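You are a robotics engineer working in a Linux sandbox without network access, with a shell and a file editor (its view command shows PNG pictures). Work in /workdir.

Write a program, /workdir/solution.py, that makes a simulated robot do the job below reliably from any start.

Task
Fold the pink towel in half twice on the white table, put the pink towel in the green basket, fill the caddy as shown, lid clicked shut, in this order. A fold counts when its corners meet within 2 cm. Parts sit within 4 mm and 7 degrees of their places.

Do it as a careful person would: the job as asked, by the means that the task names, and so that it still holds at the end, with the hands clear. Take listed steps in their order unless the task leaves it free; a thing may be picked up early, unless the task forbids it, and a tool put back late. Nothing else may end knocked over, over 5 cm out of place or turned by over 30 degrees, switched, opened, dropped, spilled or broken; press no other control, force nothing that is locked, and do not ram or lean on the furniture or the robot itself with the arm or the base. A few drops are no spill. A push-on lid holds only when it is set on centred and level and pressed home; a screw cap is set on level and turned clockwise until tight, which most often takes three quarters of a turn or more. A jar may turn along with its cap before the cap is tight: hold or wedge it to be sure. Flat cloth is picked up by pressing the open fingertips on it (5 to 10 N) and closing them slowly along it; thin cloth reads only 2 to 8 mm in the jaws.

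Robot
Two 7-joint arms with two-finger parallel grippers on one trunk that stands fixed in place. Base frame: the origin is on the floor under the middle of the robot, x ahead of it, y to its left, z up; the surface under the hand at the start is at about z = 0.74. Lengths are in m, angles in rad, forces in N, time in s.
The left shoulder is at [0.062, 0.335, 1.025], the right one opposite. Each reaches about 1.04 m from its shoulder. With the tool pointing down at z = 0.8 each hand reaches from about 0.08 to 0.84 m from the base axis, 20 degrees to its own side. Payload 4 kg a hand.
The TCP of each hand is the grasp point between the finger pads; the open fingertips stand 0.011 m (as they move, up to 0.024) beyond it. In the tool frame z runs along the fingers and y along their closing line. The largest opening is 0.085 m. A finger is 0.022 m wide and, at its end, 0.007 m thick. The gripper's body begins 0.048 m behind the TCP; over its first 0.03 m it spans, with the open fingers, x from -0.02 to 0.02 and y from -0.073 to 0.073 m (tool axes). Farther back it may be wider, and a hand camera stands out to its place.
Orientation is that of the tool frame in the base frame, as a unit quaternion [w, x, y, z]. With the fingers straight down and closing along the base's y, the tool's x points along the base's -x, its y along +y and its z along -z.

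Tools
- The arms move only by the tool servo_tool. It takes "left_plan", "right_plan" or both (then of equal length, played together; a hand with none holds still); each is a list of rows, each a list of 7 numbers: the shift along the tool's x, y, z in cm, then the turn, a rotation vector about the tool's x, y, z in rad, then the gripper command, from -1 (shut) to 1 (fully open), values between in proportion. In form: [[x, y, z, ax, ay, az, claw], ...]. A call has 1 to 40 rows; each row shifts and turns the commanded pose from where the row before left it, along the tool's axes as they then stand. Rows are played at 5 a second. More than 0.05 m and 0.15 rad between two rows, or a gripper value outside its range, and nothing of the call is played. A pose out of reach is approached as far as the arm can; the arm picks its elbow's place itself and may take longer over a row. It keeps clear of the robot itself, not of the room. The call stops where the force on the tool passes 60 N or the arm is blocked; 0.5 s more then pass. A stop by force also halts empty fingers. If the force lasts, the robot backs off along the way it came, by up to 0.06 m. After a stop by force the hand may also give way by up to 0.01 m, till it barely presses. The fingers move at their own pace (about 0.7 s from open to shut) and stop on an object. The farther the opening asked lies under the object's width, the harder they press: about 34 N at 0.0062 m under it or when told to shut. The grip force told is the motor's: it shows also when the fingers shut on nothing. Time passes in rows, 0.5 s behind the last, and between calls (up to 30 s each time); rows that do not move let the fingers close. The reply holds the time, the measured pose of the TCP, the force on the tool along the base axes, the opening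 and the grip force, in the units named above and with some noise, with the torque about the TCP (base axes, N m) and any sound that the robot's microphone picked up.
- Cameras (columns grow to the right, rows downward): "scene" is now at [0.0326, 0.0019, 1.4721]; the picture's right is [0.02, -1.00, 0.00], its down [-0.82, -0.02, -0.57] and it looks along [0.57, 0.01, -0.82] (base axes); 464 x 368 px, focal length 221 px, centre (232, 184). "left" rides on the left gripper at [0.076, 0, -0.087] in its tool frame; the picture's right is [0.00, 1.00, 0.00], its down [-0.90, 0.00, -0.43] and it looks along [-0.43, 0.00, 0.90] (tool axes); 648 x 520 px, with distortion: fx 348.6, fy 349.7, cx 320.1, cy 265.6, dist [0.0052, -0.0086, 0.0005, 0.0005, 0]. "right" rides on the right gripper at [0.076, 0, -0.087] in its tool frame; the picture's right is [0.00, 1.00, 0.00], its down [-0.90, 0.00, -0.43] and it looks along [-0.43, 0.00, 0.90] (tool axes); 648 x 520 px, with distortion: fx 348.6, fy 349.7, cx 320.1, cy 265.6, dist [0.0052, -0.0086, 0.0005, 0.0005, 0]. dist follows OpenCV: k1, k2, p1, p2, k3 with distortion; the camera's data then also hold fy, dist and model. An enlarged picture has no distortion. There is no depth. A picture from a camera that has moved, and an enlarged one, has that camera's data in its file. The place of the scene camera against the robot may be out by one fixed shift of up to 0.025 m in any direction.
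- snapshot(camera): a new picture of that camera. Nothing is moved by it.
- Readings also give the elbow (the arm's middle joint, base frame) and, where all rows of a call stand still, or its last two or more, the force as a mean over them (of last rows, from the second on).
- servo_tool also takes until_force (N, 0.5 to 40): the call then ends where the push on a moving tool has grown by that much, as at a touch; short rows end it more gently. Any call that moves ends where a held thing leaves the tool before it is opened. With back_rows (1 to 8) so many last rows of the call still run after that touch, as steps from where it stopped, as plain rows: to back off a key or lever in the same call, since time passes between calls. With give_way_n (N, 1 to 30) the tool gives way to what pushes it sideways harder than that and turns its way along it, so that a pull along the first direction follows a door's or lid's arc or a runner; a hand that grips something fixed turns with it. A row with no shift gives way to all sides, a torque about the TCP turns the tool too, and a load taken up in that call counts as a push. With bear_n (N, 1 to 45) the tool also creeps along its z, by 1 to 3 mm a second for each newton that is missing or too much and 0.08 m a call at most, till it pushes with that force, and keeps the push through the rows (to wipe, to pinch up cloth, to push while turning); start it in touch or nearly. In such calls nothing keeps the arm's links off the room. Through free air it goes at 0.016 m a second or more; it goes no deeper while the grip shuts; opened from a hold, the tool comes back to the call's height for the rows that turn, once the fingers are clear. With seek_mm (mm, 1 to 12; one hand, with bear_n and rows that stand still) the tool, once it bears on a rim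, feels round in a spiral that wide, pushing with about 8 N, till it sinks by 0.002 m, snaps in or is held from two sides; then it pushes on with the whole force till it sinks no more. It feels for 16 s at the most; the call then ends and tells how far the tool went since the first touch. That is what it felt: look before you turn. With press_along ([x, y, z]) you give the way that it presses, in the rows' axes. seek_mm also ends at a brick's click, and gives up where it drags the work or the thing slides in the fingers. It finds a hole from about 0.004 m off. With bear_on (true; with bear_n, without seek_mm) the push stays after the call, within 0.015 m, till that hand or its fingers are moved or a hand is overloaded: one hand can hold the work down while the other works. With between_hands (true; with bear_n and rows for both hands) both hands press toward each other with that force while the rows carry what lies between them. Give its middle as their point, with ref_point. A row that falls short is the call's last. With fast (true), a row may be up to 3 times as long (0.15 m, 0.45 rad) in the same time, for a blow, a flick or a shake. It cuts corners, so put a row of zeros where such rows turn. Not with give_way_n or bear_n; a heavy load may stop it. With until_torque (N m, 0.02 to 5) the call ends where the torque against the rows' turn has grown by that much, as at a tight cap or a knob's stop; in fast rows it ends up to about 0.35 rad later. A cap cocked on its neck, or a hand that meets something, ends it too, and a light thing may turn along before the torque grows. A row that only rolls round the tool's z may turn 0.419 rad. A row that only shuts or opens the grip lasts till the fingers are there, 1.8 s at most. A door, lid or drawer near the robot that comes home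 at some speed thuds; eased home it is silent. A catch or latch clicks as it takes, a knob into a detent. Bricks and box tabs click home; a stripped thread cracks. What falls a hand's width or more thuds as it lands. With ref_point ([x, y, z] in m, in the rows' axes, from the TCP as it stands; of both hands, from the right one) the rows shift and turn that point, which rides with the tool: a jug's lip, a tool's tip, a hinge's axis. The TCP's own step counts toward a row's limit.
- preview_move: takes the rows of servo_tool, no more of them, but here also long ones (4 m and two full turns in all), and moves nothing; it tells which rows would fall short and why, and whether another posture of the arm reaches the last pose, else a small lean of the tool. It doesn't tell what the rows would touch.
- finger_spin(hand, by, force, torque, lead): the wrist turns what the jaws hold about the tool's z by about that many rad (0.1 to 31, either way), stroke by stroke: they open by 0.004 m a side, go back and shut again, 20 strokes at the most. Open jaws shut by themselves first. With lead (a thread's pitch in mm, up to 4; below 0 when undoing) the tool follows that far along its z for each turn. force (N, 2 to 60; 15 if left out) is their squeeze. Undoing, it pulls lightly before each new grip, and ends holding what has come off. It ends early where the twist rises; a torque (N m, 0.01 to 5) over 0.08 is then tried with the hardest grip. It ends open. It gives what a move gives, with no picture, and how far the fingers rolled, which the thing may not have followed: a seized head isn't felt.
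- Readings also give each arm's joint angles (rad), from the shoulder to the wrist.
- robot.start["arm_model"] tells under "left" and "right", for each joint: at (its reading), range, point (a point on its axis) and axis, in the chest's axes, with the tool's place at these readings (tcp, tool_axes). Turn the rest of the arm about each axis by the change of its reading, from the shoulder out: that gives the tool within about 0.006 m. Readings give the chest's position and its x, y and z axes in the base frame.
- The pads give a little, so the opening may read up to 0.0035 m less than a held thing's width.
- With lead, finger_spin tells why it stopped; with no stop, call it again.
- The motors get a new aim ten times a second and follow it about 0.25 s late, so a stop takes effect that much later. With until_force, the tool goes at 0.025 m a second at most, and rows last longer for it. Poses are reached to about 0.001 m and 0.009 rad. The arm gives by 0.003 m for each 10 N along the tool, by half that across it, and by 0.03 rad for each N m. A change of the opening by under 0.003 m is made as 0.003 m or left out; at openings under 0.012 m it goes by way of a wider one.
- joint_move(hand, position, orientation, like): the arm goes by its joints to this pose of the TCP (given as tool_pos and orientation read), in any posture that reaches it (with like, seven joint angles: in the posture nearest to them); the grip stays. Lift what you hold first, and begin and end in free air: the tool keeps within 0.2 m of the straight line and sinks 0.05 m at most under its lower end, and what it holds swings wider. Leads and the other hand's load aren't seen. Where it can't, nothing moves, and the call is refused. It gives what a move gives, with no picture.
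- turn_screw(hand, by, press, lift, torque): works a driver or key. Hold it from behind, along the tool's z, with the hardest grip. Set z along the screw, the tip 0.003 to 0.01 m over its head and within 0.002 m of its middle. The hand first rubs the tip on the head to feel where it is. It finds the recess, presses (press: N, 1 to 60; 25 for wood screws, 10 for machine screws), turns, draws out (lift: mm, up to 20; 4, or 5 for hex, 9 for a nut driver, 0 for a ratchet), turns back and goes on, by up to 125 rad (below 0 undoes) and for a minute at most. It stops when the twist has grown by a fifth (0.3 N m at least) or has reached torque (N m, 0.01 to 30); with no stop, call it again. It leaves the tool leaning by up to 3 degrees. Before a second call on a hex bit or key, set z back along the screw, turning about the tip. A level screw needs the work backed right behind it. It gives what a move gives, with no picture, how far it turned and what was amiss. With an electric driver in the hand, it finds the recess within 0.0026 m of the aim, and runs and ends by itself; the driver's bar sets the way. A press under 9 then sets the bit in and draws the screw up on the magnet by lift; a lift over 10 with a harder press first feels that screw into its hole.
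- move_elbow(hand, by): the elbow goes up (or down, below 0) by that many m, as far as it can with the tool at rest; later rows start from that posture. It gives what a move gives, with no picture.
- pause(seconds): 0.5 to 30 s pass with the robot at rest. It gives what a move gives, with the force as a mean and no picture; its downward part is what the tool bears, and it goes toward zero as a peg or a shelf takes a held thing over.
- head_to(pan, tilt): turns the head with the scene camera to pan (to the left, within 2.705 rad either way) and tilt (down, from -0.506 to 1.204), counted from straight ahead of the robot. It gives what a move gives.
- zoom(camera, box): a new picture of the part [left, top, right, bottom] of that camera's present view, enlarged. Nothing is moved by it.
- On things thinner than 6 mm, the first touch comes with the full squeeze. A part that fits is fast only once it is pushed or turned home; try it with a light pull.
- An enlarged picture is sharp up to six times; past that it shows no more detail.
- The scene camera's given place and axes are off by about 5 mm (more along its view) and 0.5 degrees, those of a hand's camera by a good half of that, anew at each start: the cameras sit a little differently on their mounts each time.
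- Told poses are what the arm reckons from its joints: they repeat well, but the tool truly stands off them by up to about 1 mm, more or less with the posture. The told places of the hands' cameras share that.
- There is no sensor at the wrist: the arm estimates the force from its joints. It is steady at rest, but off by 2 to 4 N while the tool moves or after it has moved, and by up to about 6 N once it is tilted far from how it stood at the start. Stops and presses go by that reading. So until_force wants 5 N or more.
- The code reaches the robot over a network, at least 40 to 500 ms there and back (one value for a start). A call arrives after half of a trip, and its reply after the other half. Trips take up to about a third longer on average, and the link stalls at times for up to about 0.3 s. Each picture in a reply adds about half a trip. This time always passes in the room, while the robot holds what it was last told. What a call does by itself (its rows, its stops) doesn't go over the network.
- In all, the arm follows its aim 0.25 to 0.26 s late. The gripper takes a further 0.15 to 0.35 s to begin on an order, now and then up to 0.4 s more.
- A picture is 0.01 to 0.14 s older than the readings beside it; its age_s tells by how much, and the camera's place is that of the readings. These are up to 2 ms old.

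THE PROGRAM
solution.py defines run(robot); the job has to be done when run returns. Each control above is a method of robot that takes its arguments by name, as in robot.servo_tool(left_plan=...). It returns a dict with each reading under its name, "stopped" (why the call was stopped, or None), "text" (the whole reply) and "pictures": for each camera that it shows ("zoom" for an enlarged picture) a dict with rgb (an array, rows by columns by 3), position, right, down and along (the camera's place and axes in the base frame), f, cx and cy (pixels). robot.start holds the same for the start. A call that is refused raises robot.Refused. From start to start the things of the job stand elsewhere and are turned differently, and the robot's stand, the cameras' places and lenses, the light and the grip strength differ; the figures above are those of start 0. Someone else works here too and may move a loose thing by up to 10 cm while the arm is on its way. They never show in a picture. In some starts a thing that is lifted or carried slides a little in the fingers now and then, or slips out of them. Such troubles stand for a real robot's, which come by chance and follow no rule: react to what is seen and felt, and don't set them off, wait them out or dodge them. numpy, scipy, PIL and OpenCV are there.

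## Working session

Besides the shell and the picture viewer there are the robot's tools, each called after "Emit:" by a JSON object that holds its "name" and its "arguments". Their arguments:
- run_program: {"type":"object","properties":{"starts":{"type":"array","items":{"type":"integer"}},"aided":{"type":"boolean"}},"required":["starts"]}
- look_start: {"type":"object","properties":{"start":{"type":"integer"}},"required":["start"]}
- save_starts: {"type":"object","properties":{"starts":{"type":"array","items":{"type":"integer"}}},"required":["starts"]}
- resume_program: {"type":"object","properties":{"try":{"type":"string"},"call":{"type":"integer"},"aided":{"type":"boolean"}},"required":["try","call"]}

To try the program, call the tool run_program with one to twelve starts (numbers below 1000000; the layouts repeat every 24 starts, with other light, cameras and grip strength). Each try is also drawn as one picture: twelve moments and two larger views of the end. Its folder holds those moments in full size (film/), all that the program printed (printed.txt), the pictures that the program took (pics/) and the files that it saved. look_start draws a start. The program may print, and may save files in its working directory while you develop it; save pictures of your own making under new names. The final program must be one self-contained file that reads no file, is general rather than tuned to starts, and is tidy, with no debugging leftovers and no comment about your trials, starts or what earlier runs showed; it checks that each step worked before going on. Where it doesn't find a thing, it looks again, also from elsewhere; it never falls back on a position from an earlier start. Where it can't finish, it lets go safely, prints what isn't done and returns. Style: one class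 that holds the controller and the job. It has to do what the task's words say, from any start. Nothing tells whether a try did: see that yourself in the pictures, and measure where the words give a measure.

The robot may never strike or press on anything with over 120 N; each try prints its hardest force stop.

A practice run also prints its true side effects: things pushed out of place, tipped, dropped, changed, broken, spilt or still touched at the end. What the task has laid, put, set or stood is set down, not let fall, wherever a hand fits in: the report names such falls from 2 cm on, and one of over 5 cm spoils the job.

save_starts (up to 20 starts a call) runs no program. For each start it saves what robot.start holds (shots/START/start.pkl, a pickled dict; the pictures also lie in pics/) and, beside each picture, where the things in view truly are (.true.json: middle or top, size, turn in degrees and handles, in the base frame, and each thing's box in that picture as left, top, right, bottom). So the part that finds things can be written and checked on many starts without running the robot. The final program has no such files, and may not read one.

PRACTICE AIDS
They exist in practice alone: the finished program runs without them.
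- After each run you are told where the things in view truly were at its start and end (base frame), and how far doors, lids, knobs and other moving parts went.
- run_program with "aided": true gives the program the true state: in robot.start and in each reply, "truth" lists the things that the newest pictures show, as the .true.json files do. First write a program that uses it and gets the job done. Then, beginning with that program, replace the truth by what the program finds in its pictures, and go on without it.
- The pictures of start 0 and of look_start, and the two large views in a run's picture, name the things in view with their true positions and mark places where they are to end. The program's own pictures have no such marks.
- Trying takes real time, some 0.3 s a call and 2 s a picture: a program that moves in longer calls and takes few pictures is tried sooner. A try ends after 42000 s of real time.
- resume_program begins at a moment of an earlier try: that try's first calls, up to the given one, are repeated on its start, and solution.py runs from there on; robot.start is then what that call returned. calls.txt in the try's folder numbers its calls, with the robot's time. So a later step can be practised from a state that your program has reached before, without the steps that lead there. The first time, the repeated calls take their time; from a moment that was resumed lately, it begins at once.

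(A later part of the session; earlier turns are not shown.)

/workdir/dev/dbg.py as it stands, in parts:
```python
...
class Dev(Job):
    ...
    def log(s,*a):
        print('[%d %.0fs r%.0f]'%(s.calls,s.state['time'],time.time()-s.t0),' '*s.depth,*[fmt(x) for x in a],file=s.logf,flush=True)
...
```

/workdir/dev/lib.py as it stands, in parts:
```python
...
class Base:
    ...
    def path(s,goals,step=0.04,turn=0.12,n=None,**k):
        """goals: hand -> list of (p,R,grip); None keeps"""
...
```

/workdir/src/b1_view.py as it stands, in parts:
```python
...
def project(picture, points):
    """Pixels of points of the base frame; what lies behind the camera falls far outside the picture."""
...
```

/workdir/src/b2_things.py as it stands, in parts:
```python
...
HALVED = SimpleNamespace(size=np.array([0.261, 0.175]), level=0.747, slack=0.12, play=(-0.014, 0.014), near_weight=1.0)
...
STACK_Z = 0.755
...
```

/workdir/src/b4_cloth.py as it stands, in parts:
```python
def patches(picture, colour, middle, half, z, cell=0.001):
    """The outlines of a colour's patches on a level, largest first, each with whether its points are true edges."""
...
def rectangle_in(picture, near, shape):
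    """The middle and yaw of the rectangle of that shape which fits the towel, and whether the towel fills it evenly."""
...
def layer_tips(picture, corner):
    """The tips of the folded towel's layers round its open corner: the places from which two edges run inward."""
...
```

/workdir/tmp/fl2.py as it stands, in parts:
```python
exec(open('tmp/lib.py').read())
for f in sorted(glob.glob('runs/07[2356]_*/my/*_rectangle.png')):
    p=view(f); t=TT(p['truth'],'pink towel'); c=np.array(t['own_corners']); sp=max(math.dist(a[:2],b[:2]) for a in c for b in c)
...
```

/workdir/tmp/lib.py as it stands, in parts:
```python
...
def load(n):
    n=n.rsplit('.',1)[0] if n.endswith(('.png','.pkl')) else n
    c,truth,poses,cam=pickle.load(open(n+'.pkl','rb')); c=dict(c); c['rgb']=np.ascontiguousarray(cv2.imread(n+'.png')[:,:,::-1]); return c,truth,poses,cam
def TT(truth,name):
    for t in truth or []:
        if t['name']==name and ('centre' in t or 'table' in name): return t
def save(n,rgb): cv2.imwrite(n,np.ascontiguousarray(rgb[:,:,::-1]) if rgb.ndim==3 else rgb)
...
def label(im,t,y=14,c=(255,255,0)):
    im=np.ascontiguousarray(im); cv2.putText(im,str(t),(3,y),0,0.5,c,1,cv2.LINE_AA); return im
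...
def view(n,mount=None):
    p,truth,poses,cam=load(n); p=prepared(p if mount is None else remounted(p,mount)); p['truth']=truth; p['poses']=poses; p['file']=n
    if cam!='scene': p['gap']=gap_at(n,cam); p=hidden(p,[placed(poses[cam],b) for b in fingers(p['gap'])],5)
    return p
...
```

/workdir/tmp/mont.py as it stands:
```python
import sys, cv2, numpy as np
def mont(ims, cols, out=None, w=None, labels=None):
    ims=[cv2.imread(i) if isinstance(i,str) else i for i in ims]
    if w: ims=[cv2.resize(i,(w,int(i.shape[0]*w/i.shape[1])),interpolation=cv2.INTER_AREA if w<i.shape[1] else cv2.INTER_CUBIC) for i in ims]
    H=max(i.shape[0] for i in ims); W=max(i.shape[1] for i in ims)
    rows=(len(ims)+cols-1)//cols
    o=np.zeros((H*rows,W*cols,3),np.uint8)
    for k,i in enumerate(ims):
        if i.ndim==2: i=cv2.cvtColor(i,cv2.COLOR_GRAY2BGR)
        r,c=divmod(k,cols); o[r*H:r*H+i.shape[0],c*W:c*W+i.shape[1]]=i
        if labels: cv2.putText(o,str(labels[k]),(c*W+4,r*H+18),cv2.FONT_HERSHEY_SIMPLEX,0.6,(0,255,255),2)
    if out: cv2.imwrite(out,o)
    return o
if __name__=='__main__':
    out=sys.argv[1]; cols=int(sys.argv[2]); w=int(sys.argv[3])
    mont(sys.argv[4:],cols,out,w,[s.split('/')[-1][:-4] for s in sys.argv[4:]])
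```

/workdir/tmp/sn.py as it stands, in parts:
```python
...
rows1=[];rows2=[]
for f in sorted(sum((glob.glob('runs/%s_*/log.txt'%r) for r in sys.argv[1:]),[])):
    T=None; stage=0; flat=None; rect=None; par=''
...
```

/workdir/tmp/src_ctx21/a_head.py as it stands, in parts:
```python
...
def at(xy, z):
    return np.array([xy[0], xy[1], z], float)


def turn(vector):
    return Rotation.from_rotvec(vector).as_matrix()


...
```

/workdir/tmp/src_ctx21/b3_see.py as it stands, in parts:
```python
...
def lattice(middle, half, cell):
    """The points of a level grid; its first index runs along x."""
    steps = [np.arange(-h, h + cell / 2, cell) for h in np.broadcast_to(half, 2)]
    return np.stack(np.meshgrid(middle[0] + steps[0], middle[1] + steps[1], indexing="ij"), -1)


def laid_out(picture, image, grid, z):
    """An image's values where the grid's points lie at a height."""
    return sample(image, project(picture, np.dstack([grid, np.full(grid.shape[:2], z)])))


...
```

```bash
cd /workdir && cat tmp/lib.py && cat tmp/cm0.py && cat tmp/cm3.py && grep -h "## measured" runs/078_*/log.txt && cat dev/dbg.py
```

```text
import sys,glob,pickle,json,os
sys.path.insert(0,'/workdir/tmp')
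src=''.join(open(f).read() for f in sorted(glob.glob('/workdir/src/[a-y]*_*.py')))
exec(compile(src,'src','exec'))
np.set_printoptions(precision=4,suppress=True,linewidth=200)
def load(n):
    n=n.rsplit('.',1)[0] if n.endswith(('.png','.pkl')) else n
    c,truth,poses,cam=pickle.load(open(n+'.pkl','rb')); c=dict(c); c['rgb']=np.ascontiguousarray(cv2.imread(n+'.png')[:,:,::-1]); return c,truth,poses,cam
def TT(truth,name):
    for t in truth or []:
        if t['name']==name and ('centre' in t or 'table' in name): return t
def save(n,rgb): cv2.imwrite(n,np.ascontiguousarray(rgb[:,:,::-1]) if rgb.ndim==3 else rgb)
def mont(ims,cols,w=None):
    ims=[np.dstack([i]*3) if i.ndim==2 else i for i in ims]
    if w: ims=[cv2.resize(i,(w,int(i.shape[0]*w/i.shape[1])),interpolation=cv2.INTER_AREA) for i in ims]
    H=max(i.shape[0] for i in ims); W=max(i.shape[1] for i in ims); rows=-(-len(ims)//cols); o=np.zeros((rows*H,cols*W,3),np.uint8)
    for k,i in enumerate(ims): o[k//cols*H:k//cols*H+i.shape[0],k%cols*W:k%cols*W+i.shape[1]]=i
    return o
def label(im,t,y=14,c=(255,255,0)):
    im=np.ascontiguousarray(im); cv2.putText(im,str(t),(3,y),0,0.5,c,1,cv2.LINE_AA); return im
NAMES={'dish':'blue soap dish','soap':'yellow soap','lid':'soap dish lid','mug':'red tooth mug','tube':'toothpaste tube','comb':'wooden comb','brush':'orange toothbrush'}
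_mv={}
def gap_at(n,hand):
    d=n.split('/my/')[0]; k=int(n.split('/my/')[1].split('_')[0])
    if d not in _mv:
        L=[]; f=open(d+'/moves.pkl','rb')
        while True:
            try: L.append(pickle.load(f))
            except EOFError: break
        _mv[d]=L
    return [m for m in _mv[d] if m[0]<k][-1][4][hand+'_opening']
def view(n,mount=None):
    p,truth,poses,cam=load(n); p=prepared(p if mount is None else remounted(p,mount)); p['truth']=truth; p['poses']=poses; p['file']=n
    if cam!='scene': p['gap']=gap_at(n,cam); p=hidden(p,[placed(poses[cam],b) for b in fingers(p['gap'])],5)
    return p
def tpose(truth,key):
    t=TT(truth,NAMES.get(key,'wash caddy'))
    if t is None: return None
    P=standing(t['centre'],t['foot_top_z'][0],math.radians(t['yaw']))
    return (placed(P,[0,0.0025,0]),P[1]) if key=='brush' else P
def draw(p,items):
    im=p['rgb'].copy(); im[p['open']<0.5]=im[p['open']<0.5]//2+np.array([60,0,60],np.uint8)
    for key,pose in items:
        if pose is None: continue
        if key=='caddy':
            for u,v in project(p,placed(pose,CADDY_EDGES[0])): cv2.circle(im,(int(u*8),int(v*8)),6,(255,0,0),-1,cv2.LINE_AA,3)
        else:
            for pc in PARTS[key].pieces: cv2.polylines(im,[cv2.convexHull((project(p,placed(pose,pc))*8).astype(np.int32))],True,(0,255,255),1,cv2.LINE_AA,3)
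    return im
def yaw_of(pose): return heading(pose[1][:,0])
exec(open('tmp/lib.py').read())
SETS=[('072_start21',44,None),('073_start0',246,248),('073_start0',266,268),('073_start13',323,325),('073_start13',343,345),('073_start17',176,178),('073_start17',196,198),('073_start18',256,258),('073_start18',284,286),('073_start22',139,141),('073_start22',159,161),('076_start21',72,74),('076_start21',99,101)]
def fn(d,n):
    f=glob.glob('runs/%s/my/%03d_*.png'%(d,n)); return f[0] if f else None
def crop(p,half,size=380,marks=True):
    t=TT(p['truth'],'pink towel'); c=np.array(t['own_corners']); px=project(p,c); m=px.mean(0)
    r=half*p['f']/np.linalg.norm(c.mean(0)-p['position']); k=size/(2*r)
    M=np.array([[k,0,size/2-k*m[0]],[0,k,size/2-k*m[1]]]); im=cv2.warpAffine(p['rgb'],M,(size,size),flags=cv2.INTER_CUBIC)
    if marks:
        for q,z in zip(px,c[:,2]):
            u,v=M@[*q,1]; cv2.circle(im,(int(u),int(v)),2,(0,255,255),-1)
    return im
if __name__=='__main__':
    ims=[]
    for d,a,b in SETS:
        if b is None: b=a
        p=view(fn(d,b)); ims.append(label(crop(p,0.035),'%s %d'%(d,b)))
    save('tmp/m.png',mont(ims,5))
    print(ims[0].shape,p['f'],p['rgb'].shape)
exec(open('tmp/cm2.py').read().split("if __name__=='__main__':\n    ims=[]\n    for d,a,b in SETS[1:]:\n        p=view(fn(d,b)); corner,c=corner_of(p); dbg")[0])
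D=[]
for d,a,b in SETS[1:]:
    p=view(fn(d,b)); corner,c=corner_of(p); dbg={}; layer_tips(p,corner,dbg=dbg); D.append((dbg['score'],1000*np.ptp(c[:,:2]@across(corner.inward))))
for nms in ((25,9),(13,7),(9,5),(5,5),(3,3),(1,1)):
  for rel in (0,0.2,0.35,0.5):
    for thr in (0.013,0.018):
        e=[]
        for s,t in D:
            pk=np.argwhere((s>=ndimage.maximum_filter(s,nms))&(s>thr)&(s>rel*ndimage.maximum_filter(s,(13,9))))
            e.append(np.ptp(pk[:,1])*0.4-t)
        if thr==0.018 or rel==0.2: print(nms,rel,thr,np.round(e,1),'mean %.1f sd %.1f'%(np.mean(e),np.std(e)))
[182 474s r2926]  ## measured 30.5 true 38.3
[178 428s r2497]  ## measured 37.8 true 52.3
[185 510s r3454]  ## measured 33.8 true 37.8
[188 463s r2928]  ## measured 7.8 true 32.3
[225 532s r3494]  ## measured 13.5 true 34.5
[195 539s r3708]  ## measured 15.6 true 49.0
[232 615s r4389]  ## measured 2.1 true 48.3
[195 506s r3065]  ## measured 36.7 true 39.4
[189 465s r2619]  ## measured 12.4 true 43.0
[218 520s r3051]  ## measured 4.3 true 43.6
[259 756s r5186]  ## measured 41.0 true 48.1


import os, time, pickle, sys, traceback
LAYOUTS=np.array([[0.473, 0.22, 0.521, -0.319], [0.479, 0.34, 0.529, -0.356], [0.424, 0.423, 0.453, -0.273], [0.515, 0.506, 0.549, -0.132], [0.473, 0.264, 0.532, -0.273], [0.392, 0.378, 0.427, -0.282], [0.507, 0.388, 0.559, -0.274], [0.416, 0.31, 0.47, -0.32], [0.522, 0.251, 0.573, -0.357], [0.505, 0.333, 0.561, -0.355], [0.456, 0.418, 0.503, -0.248], [0.463, 0.36, 0.52, -0.316], [0.409, 0.326, 0.462, -0.325], [0.516, 0.428, 0.586, -0.244], [0.489, 0.419, 0.509, -0.261], [0.416, 0.336, 0.494, -0.355], [0.527, 0.295, 0.544, -0.336], [0.41, 0.602, 0.479, -0.041], [0.526, 0.603, 0.554, 0.016], [0.451, 0.39, 0.517, -0.307], [0.462, 0.342, 0.523, -0.31], [0.527, 0.315, 0.56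, -0.353], [0.53, 0.296, 0.573, -0.362], [0.386, 0.478, 0.422, -0.144]])

NAMES={'dish':'blue soap dish','soap':'yellow soap','lid':'soap dish lid','mug':'red tooth mug','tube':'toothpaste tube','comb':'wooden comb','brush':'orange toothbrush','caddy':'wash caddy'}
HT={'dish':.0195,'soap':.027,'lid':.023,'mug':.088,'tube':.124,'comb':.15,'brush':.178,'caddy':.036}
def fmt(v):
    if isinstance(v,SimpleNamespace): return '<'+' '.join(k+'='+fmt(x) for k,x in vars(v).items() if k in('tip','angle','flaw','inward','space','neighbour'))+'>'
    if isinstance(v,dict): return '{'+' '.join('%s:%s'%(k,fmt(x)) for k,x in list(v.items())[:4])+'}' if 'rgb' not in v else 'pic'
    if isinstance(v,(list,tuple)): return '('+' '.join(fmt(x) for x in v[:5])+')'
    if isinstance(v,np.ndarray): return '['+' '.join('%.4g'%round(x,4) for x in v.ravel())+']' if v.size<=6 else 'A'
    if isinstance(v,float): return '%.4g'%v
    return 'f' if callable(v) else str(v)
class Dev(Job):
    def __init__(s,robot):
        s.t0=time.time(); s.calls=0; s.logf=open('log.txt','w'); s.depth=0; s.known={}; s.state=dict(robot.start)
        if 'scene' not in robot.start.get('pictures',{}): robot.start['pictures']=robot.snapshot(camera='scene')['pictures']; s.calls=1
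        super().__init__(robot); s.note(robot.start)
        for h in HANDS:
            if s.state[h+'_opening']<0.083: s.opening[h]=0. if s.state[h+'_gripper_force']>3 else s.state[h+'_opening']
        try:
            v=[*s.known['green basket']['centre'][:2],*s.known['grey toiletries tray']['centre'][:2]]; s.layout=int(np.argmin(np.linalg.norm(LAYOUTS-v,axis=1)))
        except KeyError: s.layout=-1
    def note(s,r):
        for t in r.get('truth') or []:
            if 'centre' in t: s.known[t['name']]={**t,'call':s.calls}
    def log(s,*a):
        print('[%d %.0fs r%.0f]'%(s.calls,s.state['time'],time.time()-s.t0),' '*s.depth,*[fmt(x) for x in a],file=s.logf,flush=True)
    def T(s,key):
        t=s.known.get(NAMES.get(key,key)); return t if t and t['call']>=s.calls-1 else None
    def err(s,key,pose):
        t=s.T(key)
        if t is None or pose is None: return 'n/a'
        c=placed(pose,[0,-0.0025*(key=='brush'),HT[key]/2])
        return 'err%s yaw%.0f tilt%.1f/%d'%(fmt(((c-t['centre'])*1000).round(1)),math.degrees(wrap(heading(pose[1][:,0])-math.radians(t['yaw']),math.pi)),math.degrees(math.acos(min(pose[1][2,2],1))),t['tilt'])
    def call(s,name,**k):
        s.calls+=1; r=super().call(name,**k); s.note(r)
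        if name in ('snapshot','zoom'):
            f=sys._getframe(1)
            while f.f_code.co_name in('picture','look','overview','enlarged','wrapped','<listcomp>','<dictcomp>','see_towel'): f=f.f_back
            p=r['pictures']['zoom' if name=='zoom' else k['camera']]; os.makedirs('my',exist_ok=True); n='my/%03d_%s'%(s.calls,f.f_code.co_name)
            cv2.imwrite(n+'.png',p['rgb'][:,:,::-1]); pickle.dump(({a:v for a,v in p.items() if a!='rgb'},r.get('truth'),{h:s.pose(h) for h in HANDS},k['camera']),open(n+'.pkl','wb'))
            t=s.T('pink towel')
            if t and not s.filled and s.caddy is None and t['call']==s.calls: s.log('TOWEL',' '.join(fmt(np.array(c)) for c in t['own_corners']),'open',t.get('lies_open'),'top',t.get('top_z'),'SPREAD',max(math.dist(a[:2],b[:2]) for a in t['own_corners'] for b in t['own_corners']))
        else:
            with open('moves.pkl','ab') as f: pickle.dump((s.calls,name,k,None,{a:b for a,b in r.items() if a not in ('pictures','truth')}),f)
        extra=[l for l in r['text'].split('\n') if not l.startswith(('left_','right_','chest','head','time','taken','left joints allow','right joints allow','stops so far','hardest press')) and 'cx and cy' not in l]
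        if extra: s.log('>',name,' | '.join(e[:110] for e in extra))
        return r
    def snap(s,tag=None):
        if s.lane is not None: s.overview(s.lane.middle,0.3)
def traced(name,after=None):
    f=getattr(Job,name)
    def wrapped(s,*a,**k):
        if not after: s.log(name,*[x for x in a if not isinstance(x,tuple)])
        s.depth+=1
        try: r=f(s,*a,**k)
        except Exception as e: s.depth-=1; s.log('!!',name,repr(e)); raise
        s.depth-=1
        if after: s.log(name,*after(s,r,*a,**k))
        return r
    setattr(Dev,name,wrapped)
for n in 'fold turn_round survey clear_lane set_aside move_caddy pick insert press_lid fill lift_towel opposite_corner lift_by hang_anew spread_out hang_and_lay put_in_basket slide_basket hands_free let_go'.split(): traced(n)
traced('find_basket',lambda s,r,*a:(s.basket,s.T('green basket') and s.T('green basket')['centre']))
traced('mark_lane',lambda s,r:(s.lane.left,s.lane.right,s.lane.front,s.lane.middle))
traced('find_parts',lambda s,r,*a:('missing',r,'; '.join(k+' '+s.err(k,p) for k,p in s.loose.items())))
traced('seen',lambda s,r,key,*a:(key,s.err(key,r)))
traced('best_grip',lambda s,r,key:(key,r))
traced('close_in',lambda s,r,key,a:(key,a,'->',r,s.tips('right')))
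traced('still_there',lambda s,r,key,p,b:(key,r,s.err(key,p)))
traced('measure_caddy',lambda s,r:(s.err('caddy',s.caddy),s.mount['right']*1000))
traced('in_hand',lambda s,r,key,h:(key,'held',r[0][0],'same' if r[0] is h else '','gap',s.gap('right'),s.err(key,composed(s.pose('right'),r[0])),'| caddy',s.err('caddy',s.caddy),'| foot',composed(s.pose('right'),r[0])[0][2]-TABLE_Z))
traced('check_seat',lambda s,r,key,b:(key,s.err(key,seated(PARTS[key],s.caddy))))
traced('take_corners',lambda s,r,c,*a,**k:('gaps',[s.gap(h) for h in c],'bite',[s.bite[h] for h in c],'shift',s.scene_shift))
traced('seen_anew',lambda s,r,h,c,z:(h,c.tip,'->',r))
traced('gather',lambda s,r,hands,w:([s.gap(h) for h in hands],[s.tips(h) for h in hands]))
traced('carry',lambda s,r,w,*a:([s.gap(h) for h in w[0]],[s.tips(h) for h in w[0]]))
traced('near_corners',lambda s,r,*a:(r,))
traced('trail',lambda s,r,l:(l,'true',np.sort(np.linalg.norm(np.array(s.known['pink towel']['own_corners'])-s.tips('left'),axis=1)).round(3)))
traced('upper_corner',lambda s,r:(r,))
traced('rectangle',lambda s,r,*a:(list(r),'sides',np.linalg.norm(r-np.roll(r,1,0),axis=1)))
traced('check_corners',lambda s,r,*a:(r,))
def guarded(s,f):
    try: f()
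    except Exception as e: s.log('END',traceback.format_exc()); print('END',repr(e))
```

```bash
cd /workdir && cat > tmp/gm.py <<'E'
exec(open('tmp/cm0.py').read().split("if __name__")[0])
def sets(run):
    out=[]
    for d in sorted(glob.glob('runs/%s_*'%run)):
        fs=sorted(glob.glob(d+'/my/*_glance.png')); ns=[int(os.path.basename(f)[:3]) for f in fs]
        z=[(n,f) for n,f in zip(ns,fs) if os.path.exists(d+'/my/%03d_corner.pk'%n)]
        for k in range(0,len(z),4):
            cv=[f for f in sorted(glob.glob(d+'/my/*_corner_view.png')) if int(os.path.basename(f)[:3])<z[k][0]][-1]
            out.append((d,cv,[(f,pickle.load(open(d+'/my/%03d_corner.pk'%n,'rb'))) for n,f in z[k:k+4]]))
    return out
if __name__=='__main__':
    S=sets('078'); ims=[]
    for d,cv,g in S[int(sys.argv[1]):int(sys.argv[2])]:
        for f,(tip,inw,side,ids) in [(cv,g[0][1])]+g:
            p=view(f); c=np.array(TT(p['truth'],'pink towel')['own_corners'])[ids]; px=project(p,c); m=px.mean(0); size=320
            r=0.045*p['f']/np.linalg.norm(c.mean(0)-p['position']); k=size/(2*r)
            M=np.array([[k,0,size/2-k*m[0]],[0,k,size/2-k*m[1]]]); im=cv2.warpAffine(p['rgb'],M,(size,size),flags=cv2.INTER_CUBIC)
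            for q,nm in zip(px,'ADCB'):
                u,v=M@[*q,1]; cv2.putText(im,nm,(int(u)+3,int(v)+12),0,0.35,(0,0,255),1,cv2.LINE_AA); cv2.circle(im,(int(u),int(v)),1,(0,0,255),-1)
            if f!=cv:
                for t in layer_tips(p,SimpleNamespace(tip=tip,inward=inw)):
                    u,v=M@[*project(p,at(t,STACK_Z)[None])[0],1]; cv2.circle(im,(int(u),int(v)),5,(0,255,0),1,cv2.LINE_AA)
            ims.append(label(im,d[9:]+' '+os.path.basename(f)[:3]))
    save('tmp/m.png',mont(ims,5))
E
python3 tmp/gm.py 3 8
```

```text
(no output)
```

View /workdir/tmp/m.png

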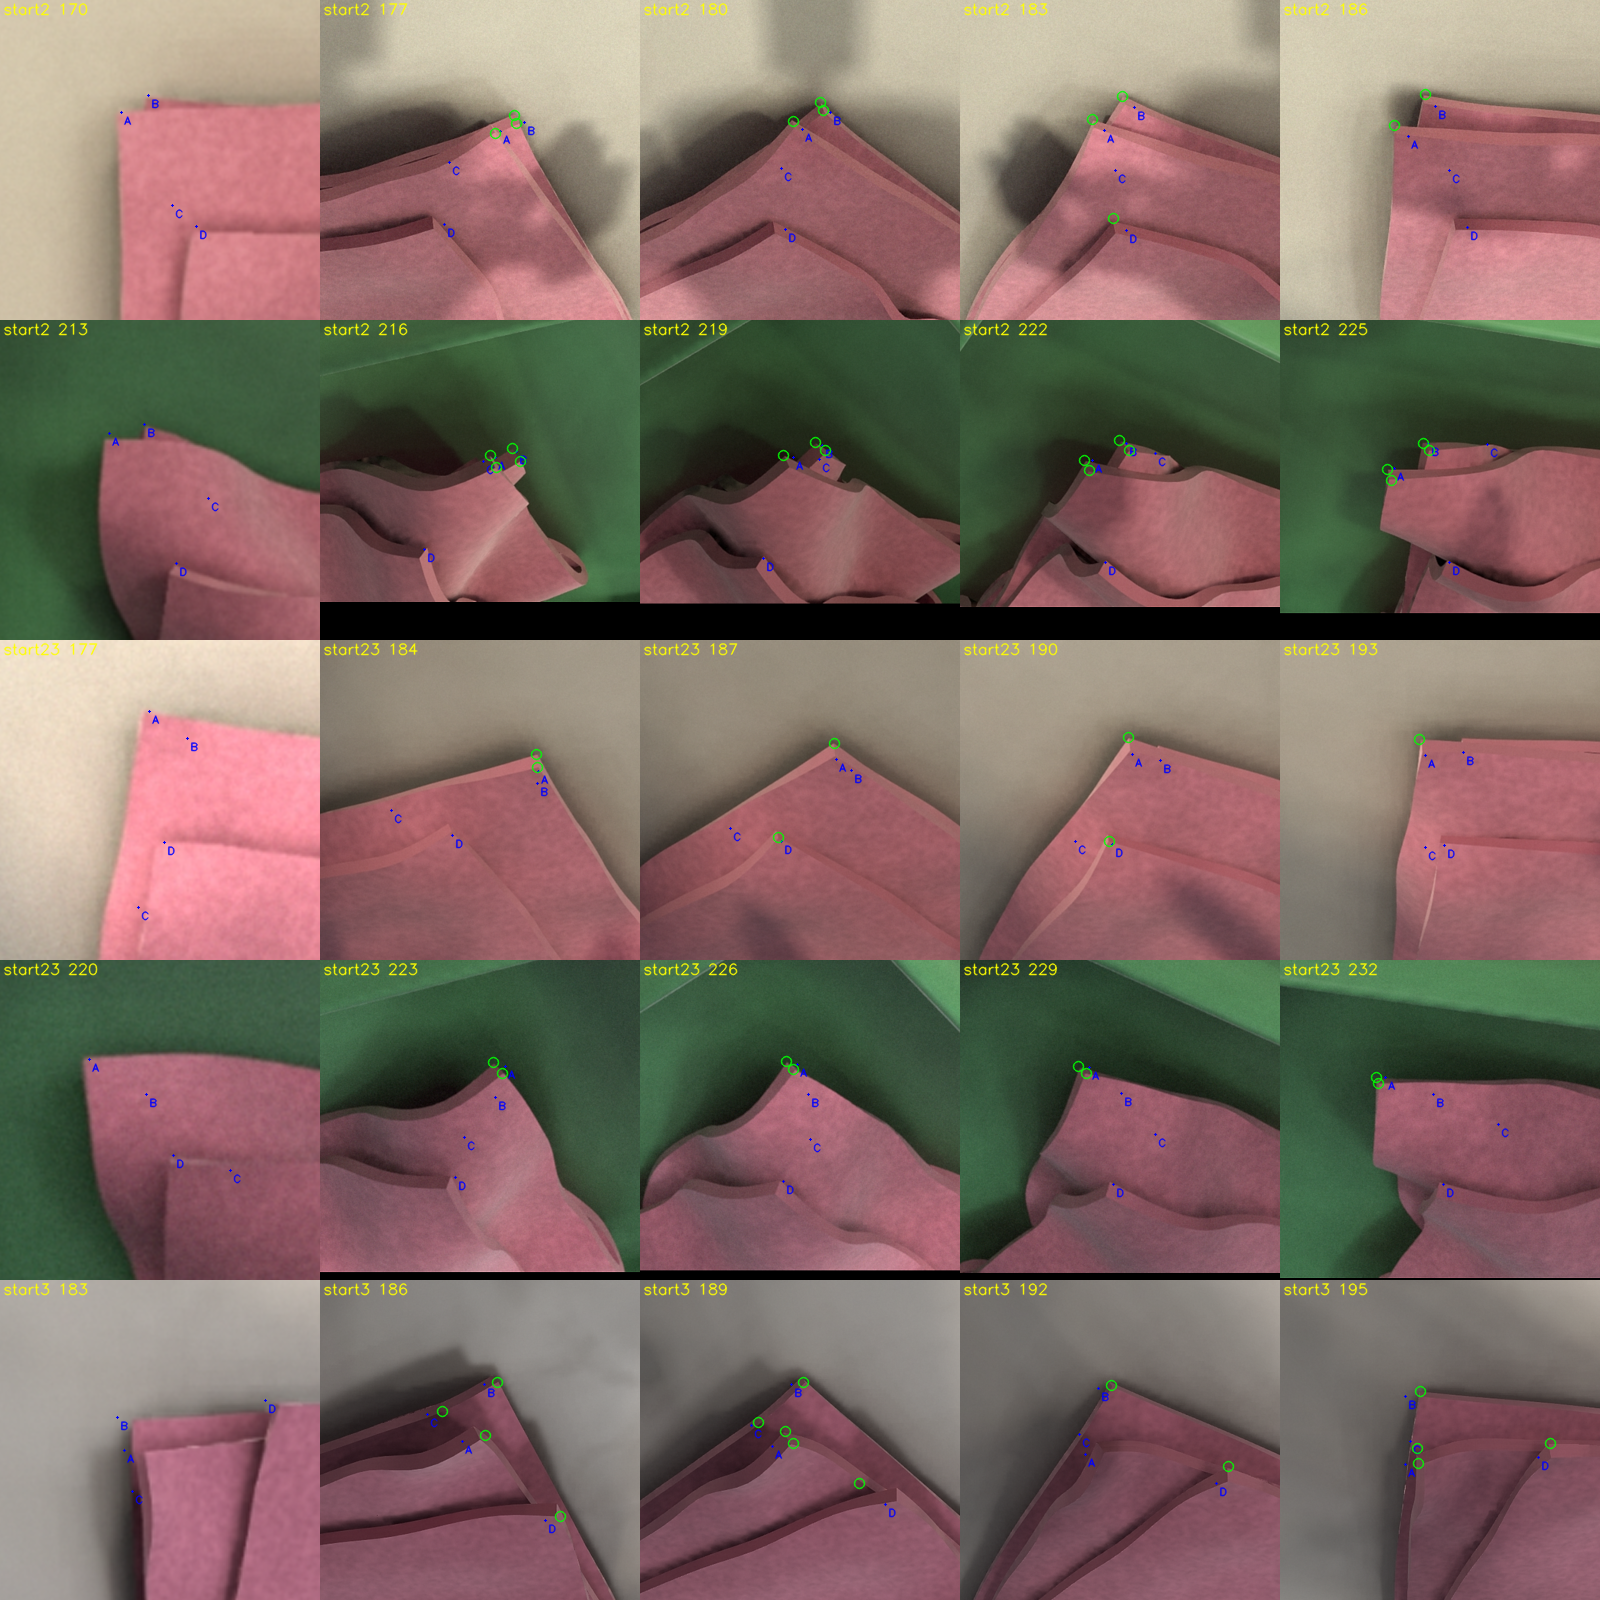

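```bash
cd /workdir && for d in runs/072_* runs/073_* runs/074_* runs/075_* runs/076_* runs/078_*; do grep -E "## (fold1|fold2|basket)" $d/log.txt | sed "s|^|${d#runs/} |" | cut -c1-210; done
```

```text
072_start21 [2 345s r5]  ## fold1 D-A [5 -8 4] C-B [0 -9 12] AB 255
072_start21 [14 381s r184]  ## fold1 D-A [-7 -5 4] C-B [-9 -1 11] AB 254
072_start21 [40 456s r804]  ## fold2 gap 0.0853 A [44 -114 -169] A-D [16 9 -5]=18 B-C [9 3 5]=9 B-A [-5 5 -5]=7 C-D [2 11 -15]=11 spread 18
073_start0 [220 620s r3990]  ## fold1 D-A [-1 -8 4] C-B [-3 -4 6] AB 254
073_start0 [242 693s r4392]  ## fold2 gap 0.0852 A [50 -108 -165] A-D [18 11 -2]=21 B-C [16 5 5]=17 B-A [-6 -4 -8]=7 C-D [-4 2 -15]=4 spread 24
073_start0 [266 752s r4816]  ## basket gap 0.0852 A [-2 -60 -90] A-D [18 12 1]=22 B-C [12 3 16]=12 B-A [-6 -2 -7]=6 C-D [0 7 -22]=7 spread 22
073_start13 [157 432s r2543]  ## fold1 D-A [-3 -6 3] C-B [-5 -6 11] AB 254
073_start13 [175 494s r2882]  ## fold2 gap 0.0848 A [90 -48 -180] A-D [29 19 -11]=35 B-C [10 7 5]=12 B-A [-28 -18 5]=33 C-D [-9 -6 -11]=11 spread 45
073_start13 [297 880s r5467]  ## fold1 D-A [-12 9 9] C-B [-14 15 12] AB 252
073_start13 [319 955s r5948]  ## fold2 gap 0.0852 A [52 -112 -165] A-D [31 11 -3]=33 B-C [12 -10 1]=16 B-A [-4 -5 -14]=6 C-D [15 16 -18]=22 spread 33
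073_start13 [343 1013s r6427]  ## basket gap 0.0852 A [-4 -70 -104] A-D [25 12 -9]=28 B-C [17 -6 0]=18 B-A [-5 -6 -10]=8 C-D [3 12 -19]=12 spread 28
073_start17 [146 370s r2522]  ## fold1 D-A [-6 -8 2] C-B [-8 2 11] AB 253
073_start17 [172 452s r2936]  ## fold2 gap 0.0851 A [51 -106 -171] A-D [25 13 -4]=28 B-C [15 6 5]=16 B-A [-7 -3 -4]=8 C-D [3 4 -13]=5 spread 28
073_start17 [196 502s r3295]  ## basket gap 0.0851 A [-1 -51 -103] A-D [24 20 0]=31 B-C [11 1 4]=11 B-A [-4 -1 -7]=4 C-D [9 18 -11]=20 spread 31
073_start18 [227 576s r3287]  ## fold1 D-A [-5 -6 12] C-B [-4 -7 6] AB 254
073_start18 [252 660s r3815]  ## fold2 gap 0.0852 A [45 -111 -168] A-D [16 6 -11]=17 B-C [14 10 6]=17 B-A [-2 1 -6]=2 C-D [0 -3 -23]=3 spread 18
073_start18 [284 734s r4480]  ## basket gap 0.0852 A [-3 -66 -105] A-D [14 10 -12]=17 B-C [15 13 1]=20 B-A [-6 -1 -7]=6 C-D [-7 -4 -20]=8 spread 25
073_start22 [113 296s r2136]  ## fold1 D-A [-4 -3 5] C-B [-4 -3 11] AB 257
073_start22 [135 366s r2488]  ## fold2 gap 0.0848 A [44 -110 -167] A-D [15 10 -6]=18 B-C [8 4 6]=9 B-A [-5 -8 -6]=9 C-D [2 -2 -18]=3 spread 18
073_start22 [159 423s r2857]  ## basket gap 0.0852 A [-3 -66 -97] A-D [15 9 -4]=17 B-C [12 8 9]=14 B-A [-4 -5 -6]=6 C-D [-1 -4 -19]=4 spread 21
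075_start21 [2 344s r3]  ## fold1 D-A [5 -8 4] C-B [0 -9 12] AB 255
075_start21 [14 380s r166]  ## fold1 D-A [-7 -6 4] C-B [-9 -1 11] AB 255
075_start21 [39 453s r695]  ## fold2 gap 0.0853 A [44 -108 -169] A-D [37 19 2]=42 B-C [9 1 6]=9 B-A [-2 4 -5]=4 C-D [26 22 -9]=34 spread 42
076_start21 [14 380s r227]  ## fold1 D-A [-7 -6 4] C-B [-9 -1 11] AB 254
076_start21 [36 449s r915]  ## fold2 gap 0.0853 A [49 -104 -170] A-D [22 16 -2]=27 B-C [12 6 5]=13 B-A [-4 -2 -5]=4 C-D [6 8 -12]=10 spread 27
078_start12 [137 357s r2383]  ## fold1 D-A [-1 33 6] C-B [-1 19 13] AB 254
078_start12 [160 438s r2831]  ## fold2 gap 0.0852 A [32 -126 -178] A-D [4 -27 -15]=27 B-C [36 -13 0]=38 B-A [12 9 -2]=15 C-D [-20 -5 -17]=21 spread 38
078_start16 [134 331s r1982]  ## fold1 D-A [17 37 1] C-B [17 0 10] AB 254
078_start16 [156 397s r2402]  ## fold2 gap 0.0851 A [42 -115 -173] A-D [0 -25 -8]=25 B-C [40 14 0]=42 B-A [3 2 -6]=4 C-D [-37 -37 -14]=52 spread 52
078_start19 [123 348s r2256]  ## fold1 D-A [-8 25 7] C-B [-10 30 7] AB 256
078_start19 [163 474s r3368]  ## fold2 gap 0.0848 A [29 -132 -175] A-D [-5 -33 -8]=33 B-C [23 -30 0]=38 B-A [-1 -1 -6]=1 C-D [-29 -4 -14]=29 spread 38
078_start19 [299 847s r5913]  ## fold1 D-A [3 20 10] C-B [3 19 11] AB 253
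078_start19 [317 909s r6315]  ## fold2 gap 0.0852 A [80 -55 -174] A-D [13 -10 -8]=16 B-C [61 0 0]=61 B-A [-3 -4 -6]=5 C-D [-51 -14 -14]=53 spread 64
078_start2 [135 336s r2158]  ## fold1 D-A [-4 30 6] C-B [-7 25 7] AB 253
078_start2 [166 428s r2835]  ## fold2 gap 0.0853 A [44 -119 -171] A-D [19 -26 -10]=32 B-C [7 -27 0]=28 B-A [-7 -4 -8]=8 C-D [5 -3 -18]=6 spread 32
078_start2 [225 532s r3494]  ## basket gap 0.0853 A [-3 42 -43] A-D [17 -30 -10]=34 B-C [20 -20 16]=28 B-A [-9 -2 -7]=9 C-D [-12 -12 -33]=17 spread 34
078_start23 [133 381s r2588]  ## fold1 D-A [-11 28 4] C-B [-14 31 3] AB 254
078_start23 [173 502s r3616]  ## fold2 gap 0.0852 A [28 -133 -173] A-D [4 -30 -7]=30 B-C [-12 -43 0]=45 B-A [-10 6 -6]=12 C-D [6 19 -13]=20 spread 49
078_start23 [232 615s r4389]  ## basket gap 0.0852 A [-5 44 -59] A-D [20 -21 -17]=29 B-C [25 -19 7]=31 B-A [-15 8 -3]=17 C-D [-20 6 -27]=21 spread 48
078_start3 [157 415s r2574]  ## fold1 D-A [-18 -10 2] C-B [-23 13 -1] AB 250
078_start3 [179 488s r3012]  ## fold2 gap 0.0853 A [40 -105 -161] A-D [34 11 -1]=36 B-C [4 -19 0]=19 B-A [2 -7 -19]=7 C-D [32 23 -20]=39 spread 39
078_start4 [145 362s r2114]  ## fold1 D-A [-2 31 6] C-B [-2 8 12] AB 256
078_start4 [167 432s r2527]  ## fold2 gap 0.0853 A [43 -122 -179] A-D [12 -29 -9]=31 B-C [9 -8 1]=12 B-A [-33 1 1]=33 C-D [-30 -20 -9]=36 spread 43
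078_start4 [218 520s r3051]  ## basket gap 0.0853 A [-3 48 -71] A-D [16 -27 -12]=31 B-C [3 -15 0]=15 B-A [-34 8 0]=35 C-D [-21 -4 -12]=21 spread 44
078_start5 [211 638s r4685]  ## fold1 D-A [18 33 0] C-B [19 -7 12] AB 253
078_start5 [233 710s r5078]  ## fold2 gap 0.0851 A [25 -124 -169] A-D [-10 -27 -4]=29 B-C [45 17 1]=48 B-A [31 16 -9]=35 C-D [-24 -28 -14]=37 spread 48
```

```bash
cd /workdir && cat > tmp/hw.py <<'E'
exec(open('tmp/lib.py').read())
import re
ims=[]
for d in sorted(glob.glob('runs/07[3-8]_*')):
    if not os.path.exists(d+'/log.txt'): continue
    for l in open(d+'/log.txt'):
        if '## fold1' in l:
            n=int(l[1:].split()[0]); fs=[f for f in sorted(glob.glob(d+'/my/*_rectangle.png')) if n-6<int(os.path.basename(f)[:3])<=n and not os.path.exists(d+'/my/%03d_rectangle.png'%(int(os.path.basename(f)[:3])+1))]
            out=[]
            for f in fs:
                p=view(f); c=np.array(TT(p['truth'],'pink towel')['own_corners'])
                near=c[:,:2].mean(0)+[0,0.085]
                v,even=rectangle_in(p,near,HALVED); R=turn([0,0,v[2]])[:2,:2]
                o=(patches(p,'pink',near,0.3,HALVED.level)[0][0]-v[:2])@R
                w=[np.ptp(o[np.abs(o[:,0]-x)<0.012,1]) for x in (-0.105,-0.05,0,0.05,0.105)]
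                L=[np.ptp(o[np.abs(o[:,1]-y)<0.012,0]) for y in (-0.06,0,0.06)]
                out.append('%s L%s %d'%(np.round(np.array(w)*1000).astype(int),np.round(np.array(L)*1000).astype(int),even))
            print(d[5:],n,l.split('fold1')[1].strip().split(' AB')[0],*out)
E
python3 tmp/hw.py
```

```text
073_start0 220 D-A [-1 -8 4] C-B [-3 -4 6] [165 169 169 170 171] L[258 257 255] 1 [169 170 170 169 172] L[258 257 256] 1
073_start13 157 D-A [-3 -6 3] C-B [-5 -6 11] [173 171 170 170 174] L[264 264 261] 1 [172 172 170 170 174] L[263 263 260] 1
073_start13 297 D-A [-12 9 9] C-B [-14 15 12] [167 167 167 168 170] L[269 268 266] 1 [170 167 168 167 171] L[268 267 266] 1
073_start17 146 D-A [-6 -8 2] C-B [-8 2 11] [169 171 172 171 175] L[264 263 262] 1 [169 171 171 171 174] L[265 264 263] 1
073_start18 227 D-A [-5 -6 12] C-B [-4 -7 6] [172 173 172 172 175] L[263 263 265] 1 [174 173 172 172 175] L[262 263 264] 1
073_start22 113 D-A [-4 -3 5] C-B [-4 -3 11] [167 166 165 167 170] L[259 258 255] 1 [169 167 165 166 169] L[260 259 256] 1
075_start21 2 D-A [5 -8 4] C-B [0 -9 12]
075_start21 14 D-A [-7 -6 4] C-B [-9 -1 11] [165 167 166 169 171] L[262 260 256] 1 [168 168 167 168 171] L[262 259 256] 1
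076_start21 14 D-A [-7 -6 4] C-B [-9 -1 11] [164 167 166 169 171] L[262 260 257] 1 [168 167 166 168 171] L[261 259 257] 1
078_start12 137 D-A [-1 33 6] C-B [-1 19 13] [172 174 179 181 187] L[266 264 265] 1 [173 176 181 182 187] L[266 265 265] 1
078_start16 134 D-A [17 37 1] C-B [17 0 10] [169 169 172 180 187] L[275 270 265] 1 [169 169 172 180 187] L[275 270 264] 1
078_start19 123 D-A [-8 25 7] C-B [-10 30 7] [186 185 184 183 186] L[270 268 265] 1 [188 186 183 184 186] L[270 269 266] 1
078_start19 299 D-A [3 20 10] C-B [3 19 11] [172 172 172 173 178] L[268 268 271] 1 [172 172 172 174 178] L[269 268 271] 1
078_start2 135 D-A [-4 30 6] C-B [-7 25 7] [175 176 176 179 183] L[261 260 264] 1 [176 177 178 179 184] L[261 261 266] 1
078_start23 133 D-A [-11 28 4] C-B [-14 31 3] [180 181 181 181 183] L[266 264 262] 1 [183 181 180 182 184] L[265 263 260] 1
078_start3 157 D-A [-18 -10 2] C-B [-23 13 -1] [150 164 163 164 170] L[268 265 258] 1 [165 164 163 163 169] L[269 265 259] 1
078_start4 145 D-A [-2 31 6] C-B [-2 8 12] [168 167 170 178 185] L[266 268 268] 1 [168 168 171 177 184] L[267 268 267] 1
078_start5 211 D-A [18 33 0] C-B [19 -7 12] [166 162 162 170 179] L[267 263 257] 1 [169 163 163 171 179] L[266 263 256] 1
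```

```bash
cd /workdir && ls runs/078_start12/my/2[6-9]*.png runs/078_start16/my/{19,20,21,22}*.png runs/078_start3/my/2[1-5]*.png runs/078_start5/my/1[0-2]*.png | tr '\n' ' '; python3 tmp/mont.py tmp/m.png 4 400 runs/078_start12/my/2{55,56}_trail.png runs/078_start12/my/26?_upper*.png runs/078_start12/my/27?_near*.png runs/078_start12/my/2[89]?_rect*.png 2>&1 | tail -1
```

```text
runs/078_start12/my/265_upper_corner.png runs/078_start12/my/272_seen_anew.png runs/078_start12/my/278_near_corners.png runs/078_start12/my/290_rectangle.png runs/078_start12/my/292_lift_towel.png runs/078_start12/my/295_seen_anew.png runs/078_start16/my/190_seen_anew.png runs/078_start16/my/196_upper_corner.png runs/078_start16/my/198_upper_corner.png runs/078_start16/my/204_seen_anew.png runs/078_start16/my/210_near_corners.png runs/078_start16/my/222_rectangle.png runs/078_start16/my/224_lift_towel.png runs/078_start16/my/227_seen_anew.png runs/078_start3/my/219_trail.png runs/078_start3/my/222_seen_anew.png runs/078_start3/my/228_upper_corner.png runs/078_start3/my/234_seen_anew.png runs/078_start3/my/240_near_corners.png runs/078_start3/my/253_rectangle.png runs/078_start3/my/255_lift_towel.png runs/078_start3/my/258_seen_anew.png runs/078_start5/my/101_seen_anew.png runs/078_start5/my/107_upper_corner.png runs/078_start5/my/114_seen_anew.png runs/078_start5/my/120_near_corners.png runs/078_start5/my/127_trail.png AttributeError: 'NoneType' object has no attribute 'shape'
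```

```bash
cd /workdir && cat > tmp/v1.py <<'E'
exec(open('tmp/lib.py').read())
def top(f,half=0.24,size=400):
    p=view(f); t=TT(p['truth'],'pink towel'); c=np.array(t['own_corners']); m=c[:,:2].mean(0)
    g=lattice(m,half,2*half/size); im=np.ascontiguousarray(laid_out(p,p['rgb'],g,0.745).astype(np.uint8))
    gi=g.reshape(-1,2)
    for k,q in enumerate(c):
        i=np.argmin(np.linalg.norm(gi-q[:2],axis=1)); v,u=divmod(i,g.shape[1]); cv2.putText(im,'%d'%k,(int(u)+2,int(v)),0,0.4,(0,0,255),1,cv2.LINE_AA); cv2.circle(im,(int(u),int(v)),2,(0,0,255),-1)
    return label(im,f.split('/')[1][4:]+' '+os.path.basename(f)[:9])
if __name__=='__main__':
    ims=[]
    for a in sys.argv[2:]:
        d,ns=a.split(':')
        for n in ns.split(','): ims.append(top(glob.glob('runs/%s/my/%03d_*.png'%(d,int(n)))[0]))
    save('tmp/m.png',mont(ims,int(sys.argv[1])))
E
python3 tmp/v1.py 4 078_start12:265,278,290,292 078_start16:198,210,222,224 078_start3:228,240,253,255 078_start5:107,120 078_start19:269 078_start3:128
```

```text
(no output)
```

```bash
cd /workdir && grep -E "## flat" runs/07[38]_*/log.txt | cut -c1-170
```

```text
runs/073_start0/log.txt:[117 289s r1955]  ## flat [0.332 0.135 0.754] [0.656 0.147 0.743] [0.676 -0.111 0.746] [0.339 -0.11 0.749]
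runs/073_start0/log.txt:[193 525s r3496]  ## flat [0.322 0.127 0.743] [0.644 0.159 0.743] [0.673 -0.098 0.744] [0.337 -0.119 0.747]
runs/073_start13/log.txt:[130 324s r2092]  ## flat [0.387 0.232 0.753] [0.658 0.212 0.743] [0.718 -0.026 0.748] [0.382 -0.014 0.749]
runs/073_start13/log.txt:[269 777s r5003]  ## flat [0.388 0.227 0.765] [0.703 0.227 0.744] [0.714 -0.031 0.747] [0.379 -0.008 0.746]
runs/073_start17/log.txt:[116 280s r2156]  ## flat [0.282 0.408 0.745] [0.615 0.384 0.743] [0.594 0.127 0.751] [0.261 0.161 0.743]
runs/073_start18/log.txt:[195 473s r2826]  ## flat [0.393 0.446 0.749] [0.72 0.42 0.746] [0.704 0.162 0.743] [0.368 0.2 0.745]
runs/073_start19/log.txt:[103 254s r2002]  ## flat [0.331 0.197 0.75] [0.66 0.184 0.743] [0.654 -0.075 0.747] [0.318 -0.052 0.747]
runs/073_start19/log.txt:[266 750s r5989]  ## flat [0.332 0.194 0.748] [0.661 0.18 0.743] [0.653 -0.08 0.747] [0.317 -0.054 0.742]
runs/073_start2/log.txt:[129 299s r2042]  ## flat [0.299 0.219 0.748] [0.627 0.207 0.743] [0.622 -0.051 0.747] [0.286 -0.034 0.749]
runs/073_start2/log.txt:[222 572s r3890]  ## flat [0.294 0.218 0.743] [0.624 0.206 0.744] [0.612 -0.052 0.746] [0.279 -0.031 0.743]
runs/073_start22/log.txt:[86 203s r1701]  ## flat [0.403 0.107 0.745] [0.734 0.104 0.743] [0.734 -0.156 0.748] [0.397 -0.143 0.743]
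runs/073_start5/log.txt:[223 666s r4740]  ## flat [0.278 0.191 0.749] [0.608 0.17 0.743] [0.594 -0.088 0.746] [0.257 -0.057 0.745]
runs/078_start12/log.txt:[107 270s r1926]  ## flat [0.285 0.136 0.749] [0.613 0.119 0.743] [0.608 -0.138 0.75] [0.273 -0.108 0.747]
runs/078_start12/log.txt:[290 779s r5239]  ## flat [0.273 0.135 0.743] [0.554 0.125 0.743] [0.611 -0.119 0.744] [0.276 -0.11 0.747]
runs/078_start16/log.txt:[107 248s r1617]  ## flat [0.399 0.102 0.747] [0.728 0.099 0.743] [0.728 -0.16 0.748] [0.391 -0.145 0.743]
runs/078_start16/log.txt:[222 540s r3408]  ## flat [0.398 0.104 0.761] [0.723 0.079 0.743] [0.626 -0.136 0.744] [0.376 -0.136 0.743]
runs/078_start19/log.txt:[95 262s r1823]  ## flat [0.331 0.198 0.755] [0.657 0.185 0.743] [0.654 -0.074 0.746] [0.318 -0.047 0.746]
runs/078_start19/log.txt:[269 749s r5393]  ## flat [0.322 0.193 0.749] [0.651 0.189 0.744] [0.651 -0.067 0.751] [0.317 -0.049 0.743]
runs/078_start2/log.txt:[106 251s r1738]  ## flat [0.304 0.226 0.751] [0.632 0.208 0.743] [0.623 -0.051 0.747] [0.287 -0.023 0.744]
runs/078_start23/log.txt:[105 277s r1997]  ## flat [0.273 0.293 0.743] [0.604 0.275 0.743] [0.592 0.018 0.748] [0.258 0.049 0.744]
runs/078_start3/log.txt:[130 327s r2136]  ## flat [0.39 0.291 0.751] [0.711 0.302 0.747] [0.701 0.046 0.746] [0.372 0.11 0.744]
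runs/078_start3/log.txt:[253 669s r4465]  ## flat [0.388 0.316 0.763] [0.637 0.279 0.743] [0.713 0.062 0.743] [0.376 0.073 0.743]
runs/078_start4/log.txt:[117 280s r1698]  ## flat [0.336 0.163 0.743] [0.658 0.172 0.743] [0.679 -0.085 0.749] [0.343 -0.081 0.746]
runs/078_start5/log.txt:[180 536s r4092]  ## flat [0.281 0.194 0.758] [0.605 0.186 0.743] [0.599 -0.073 0.748] [0.262 -0.049 0.745]
```

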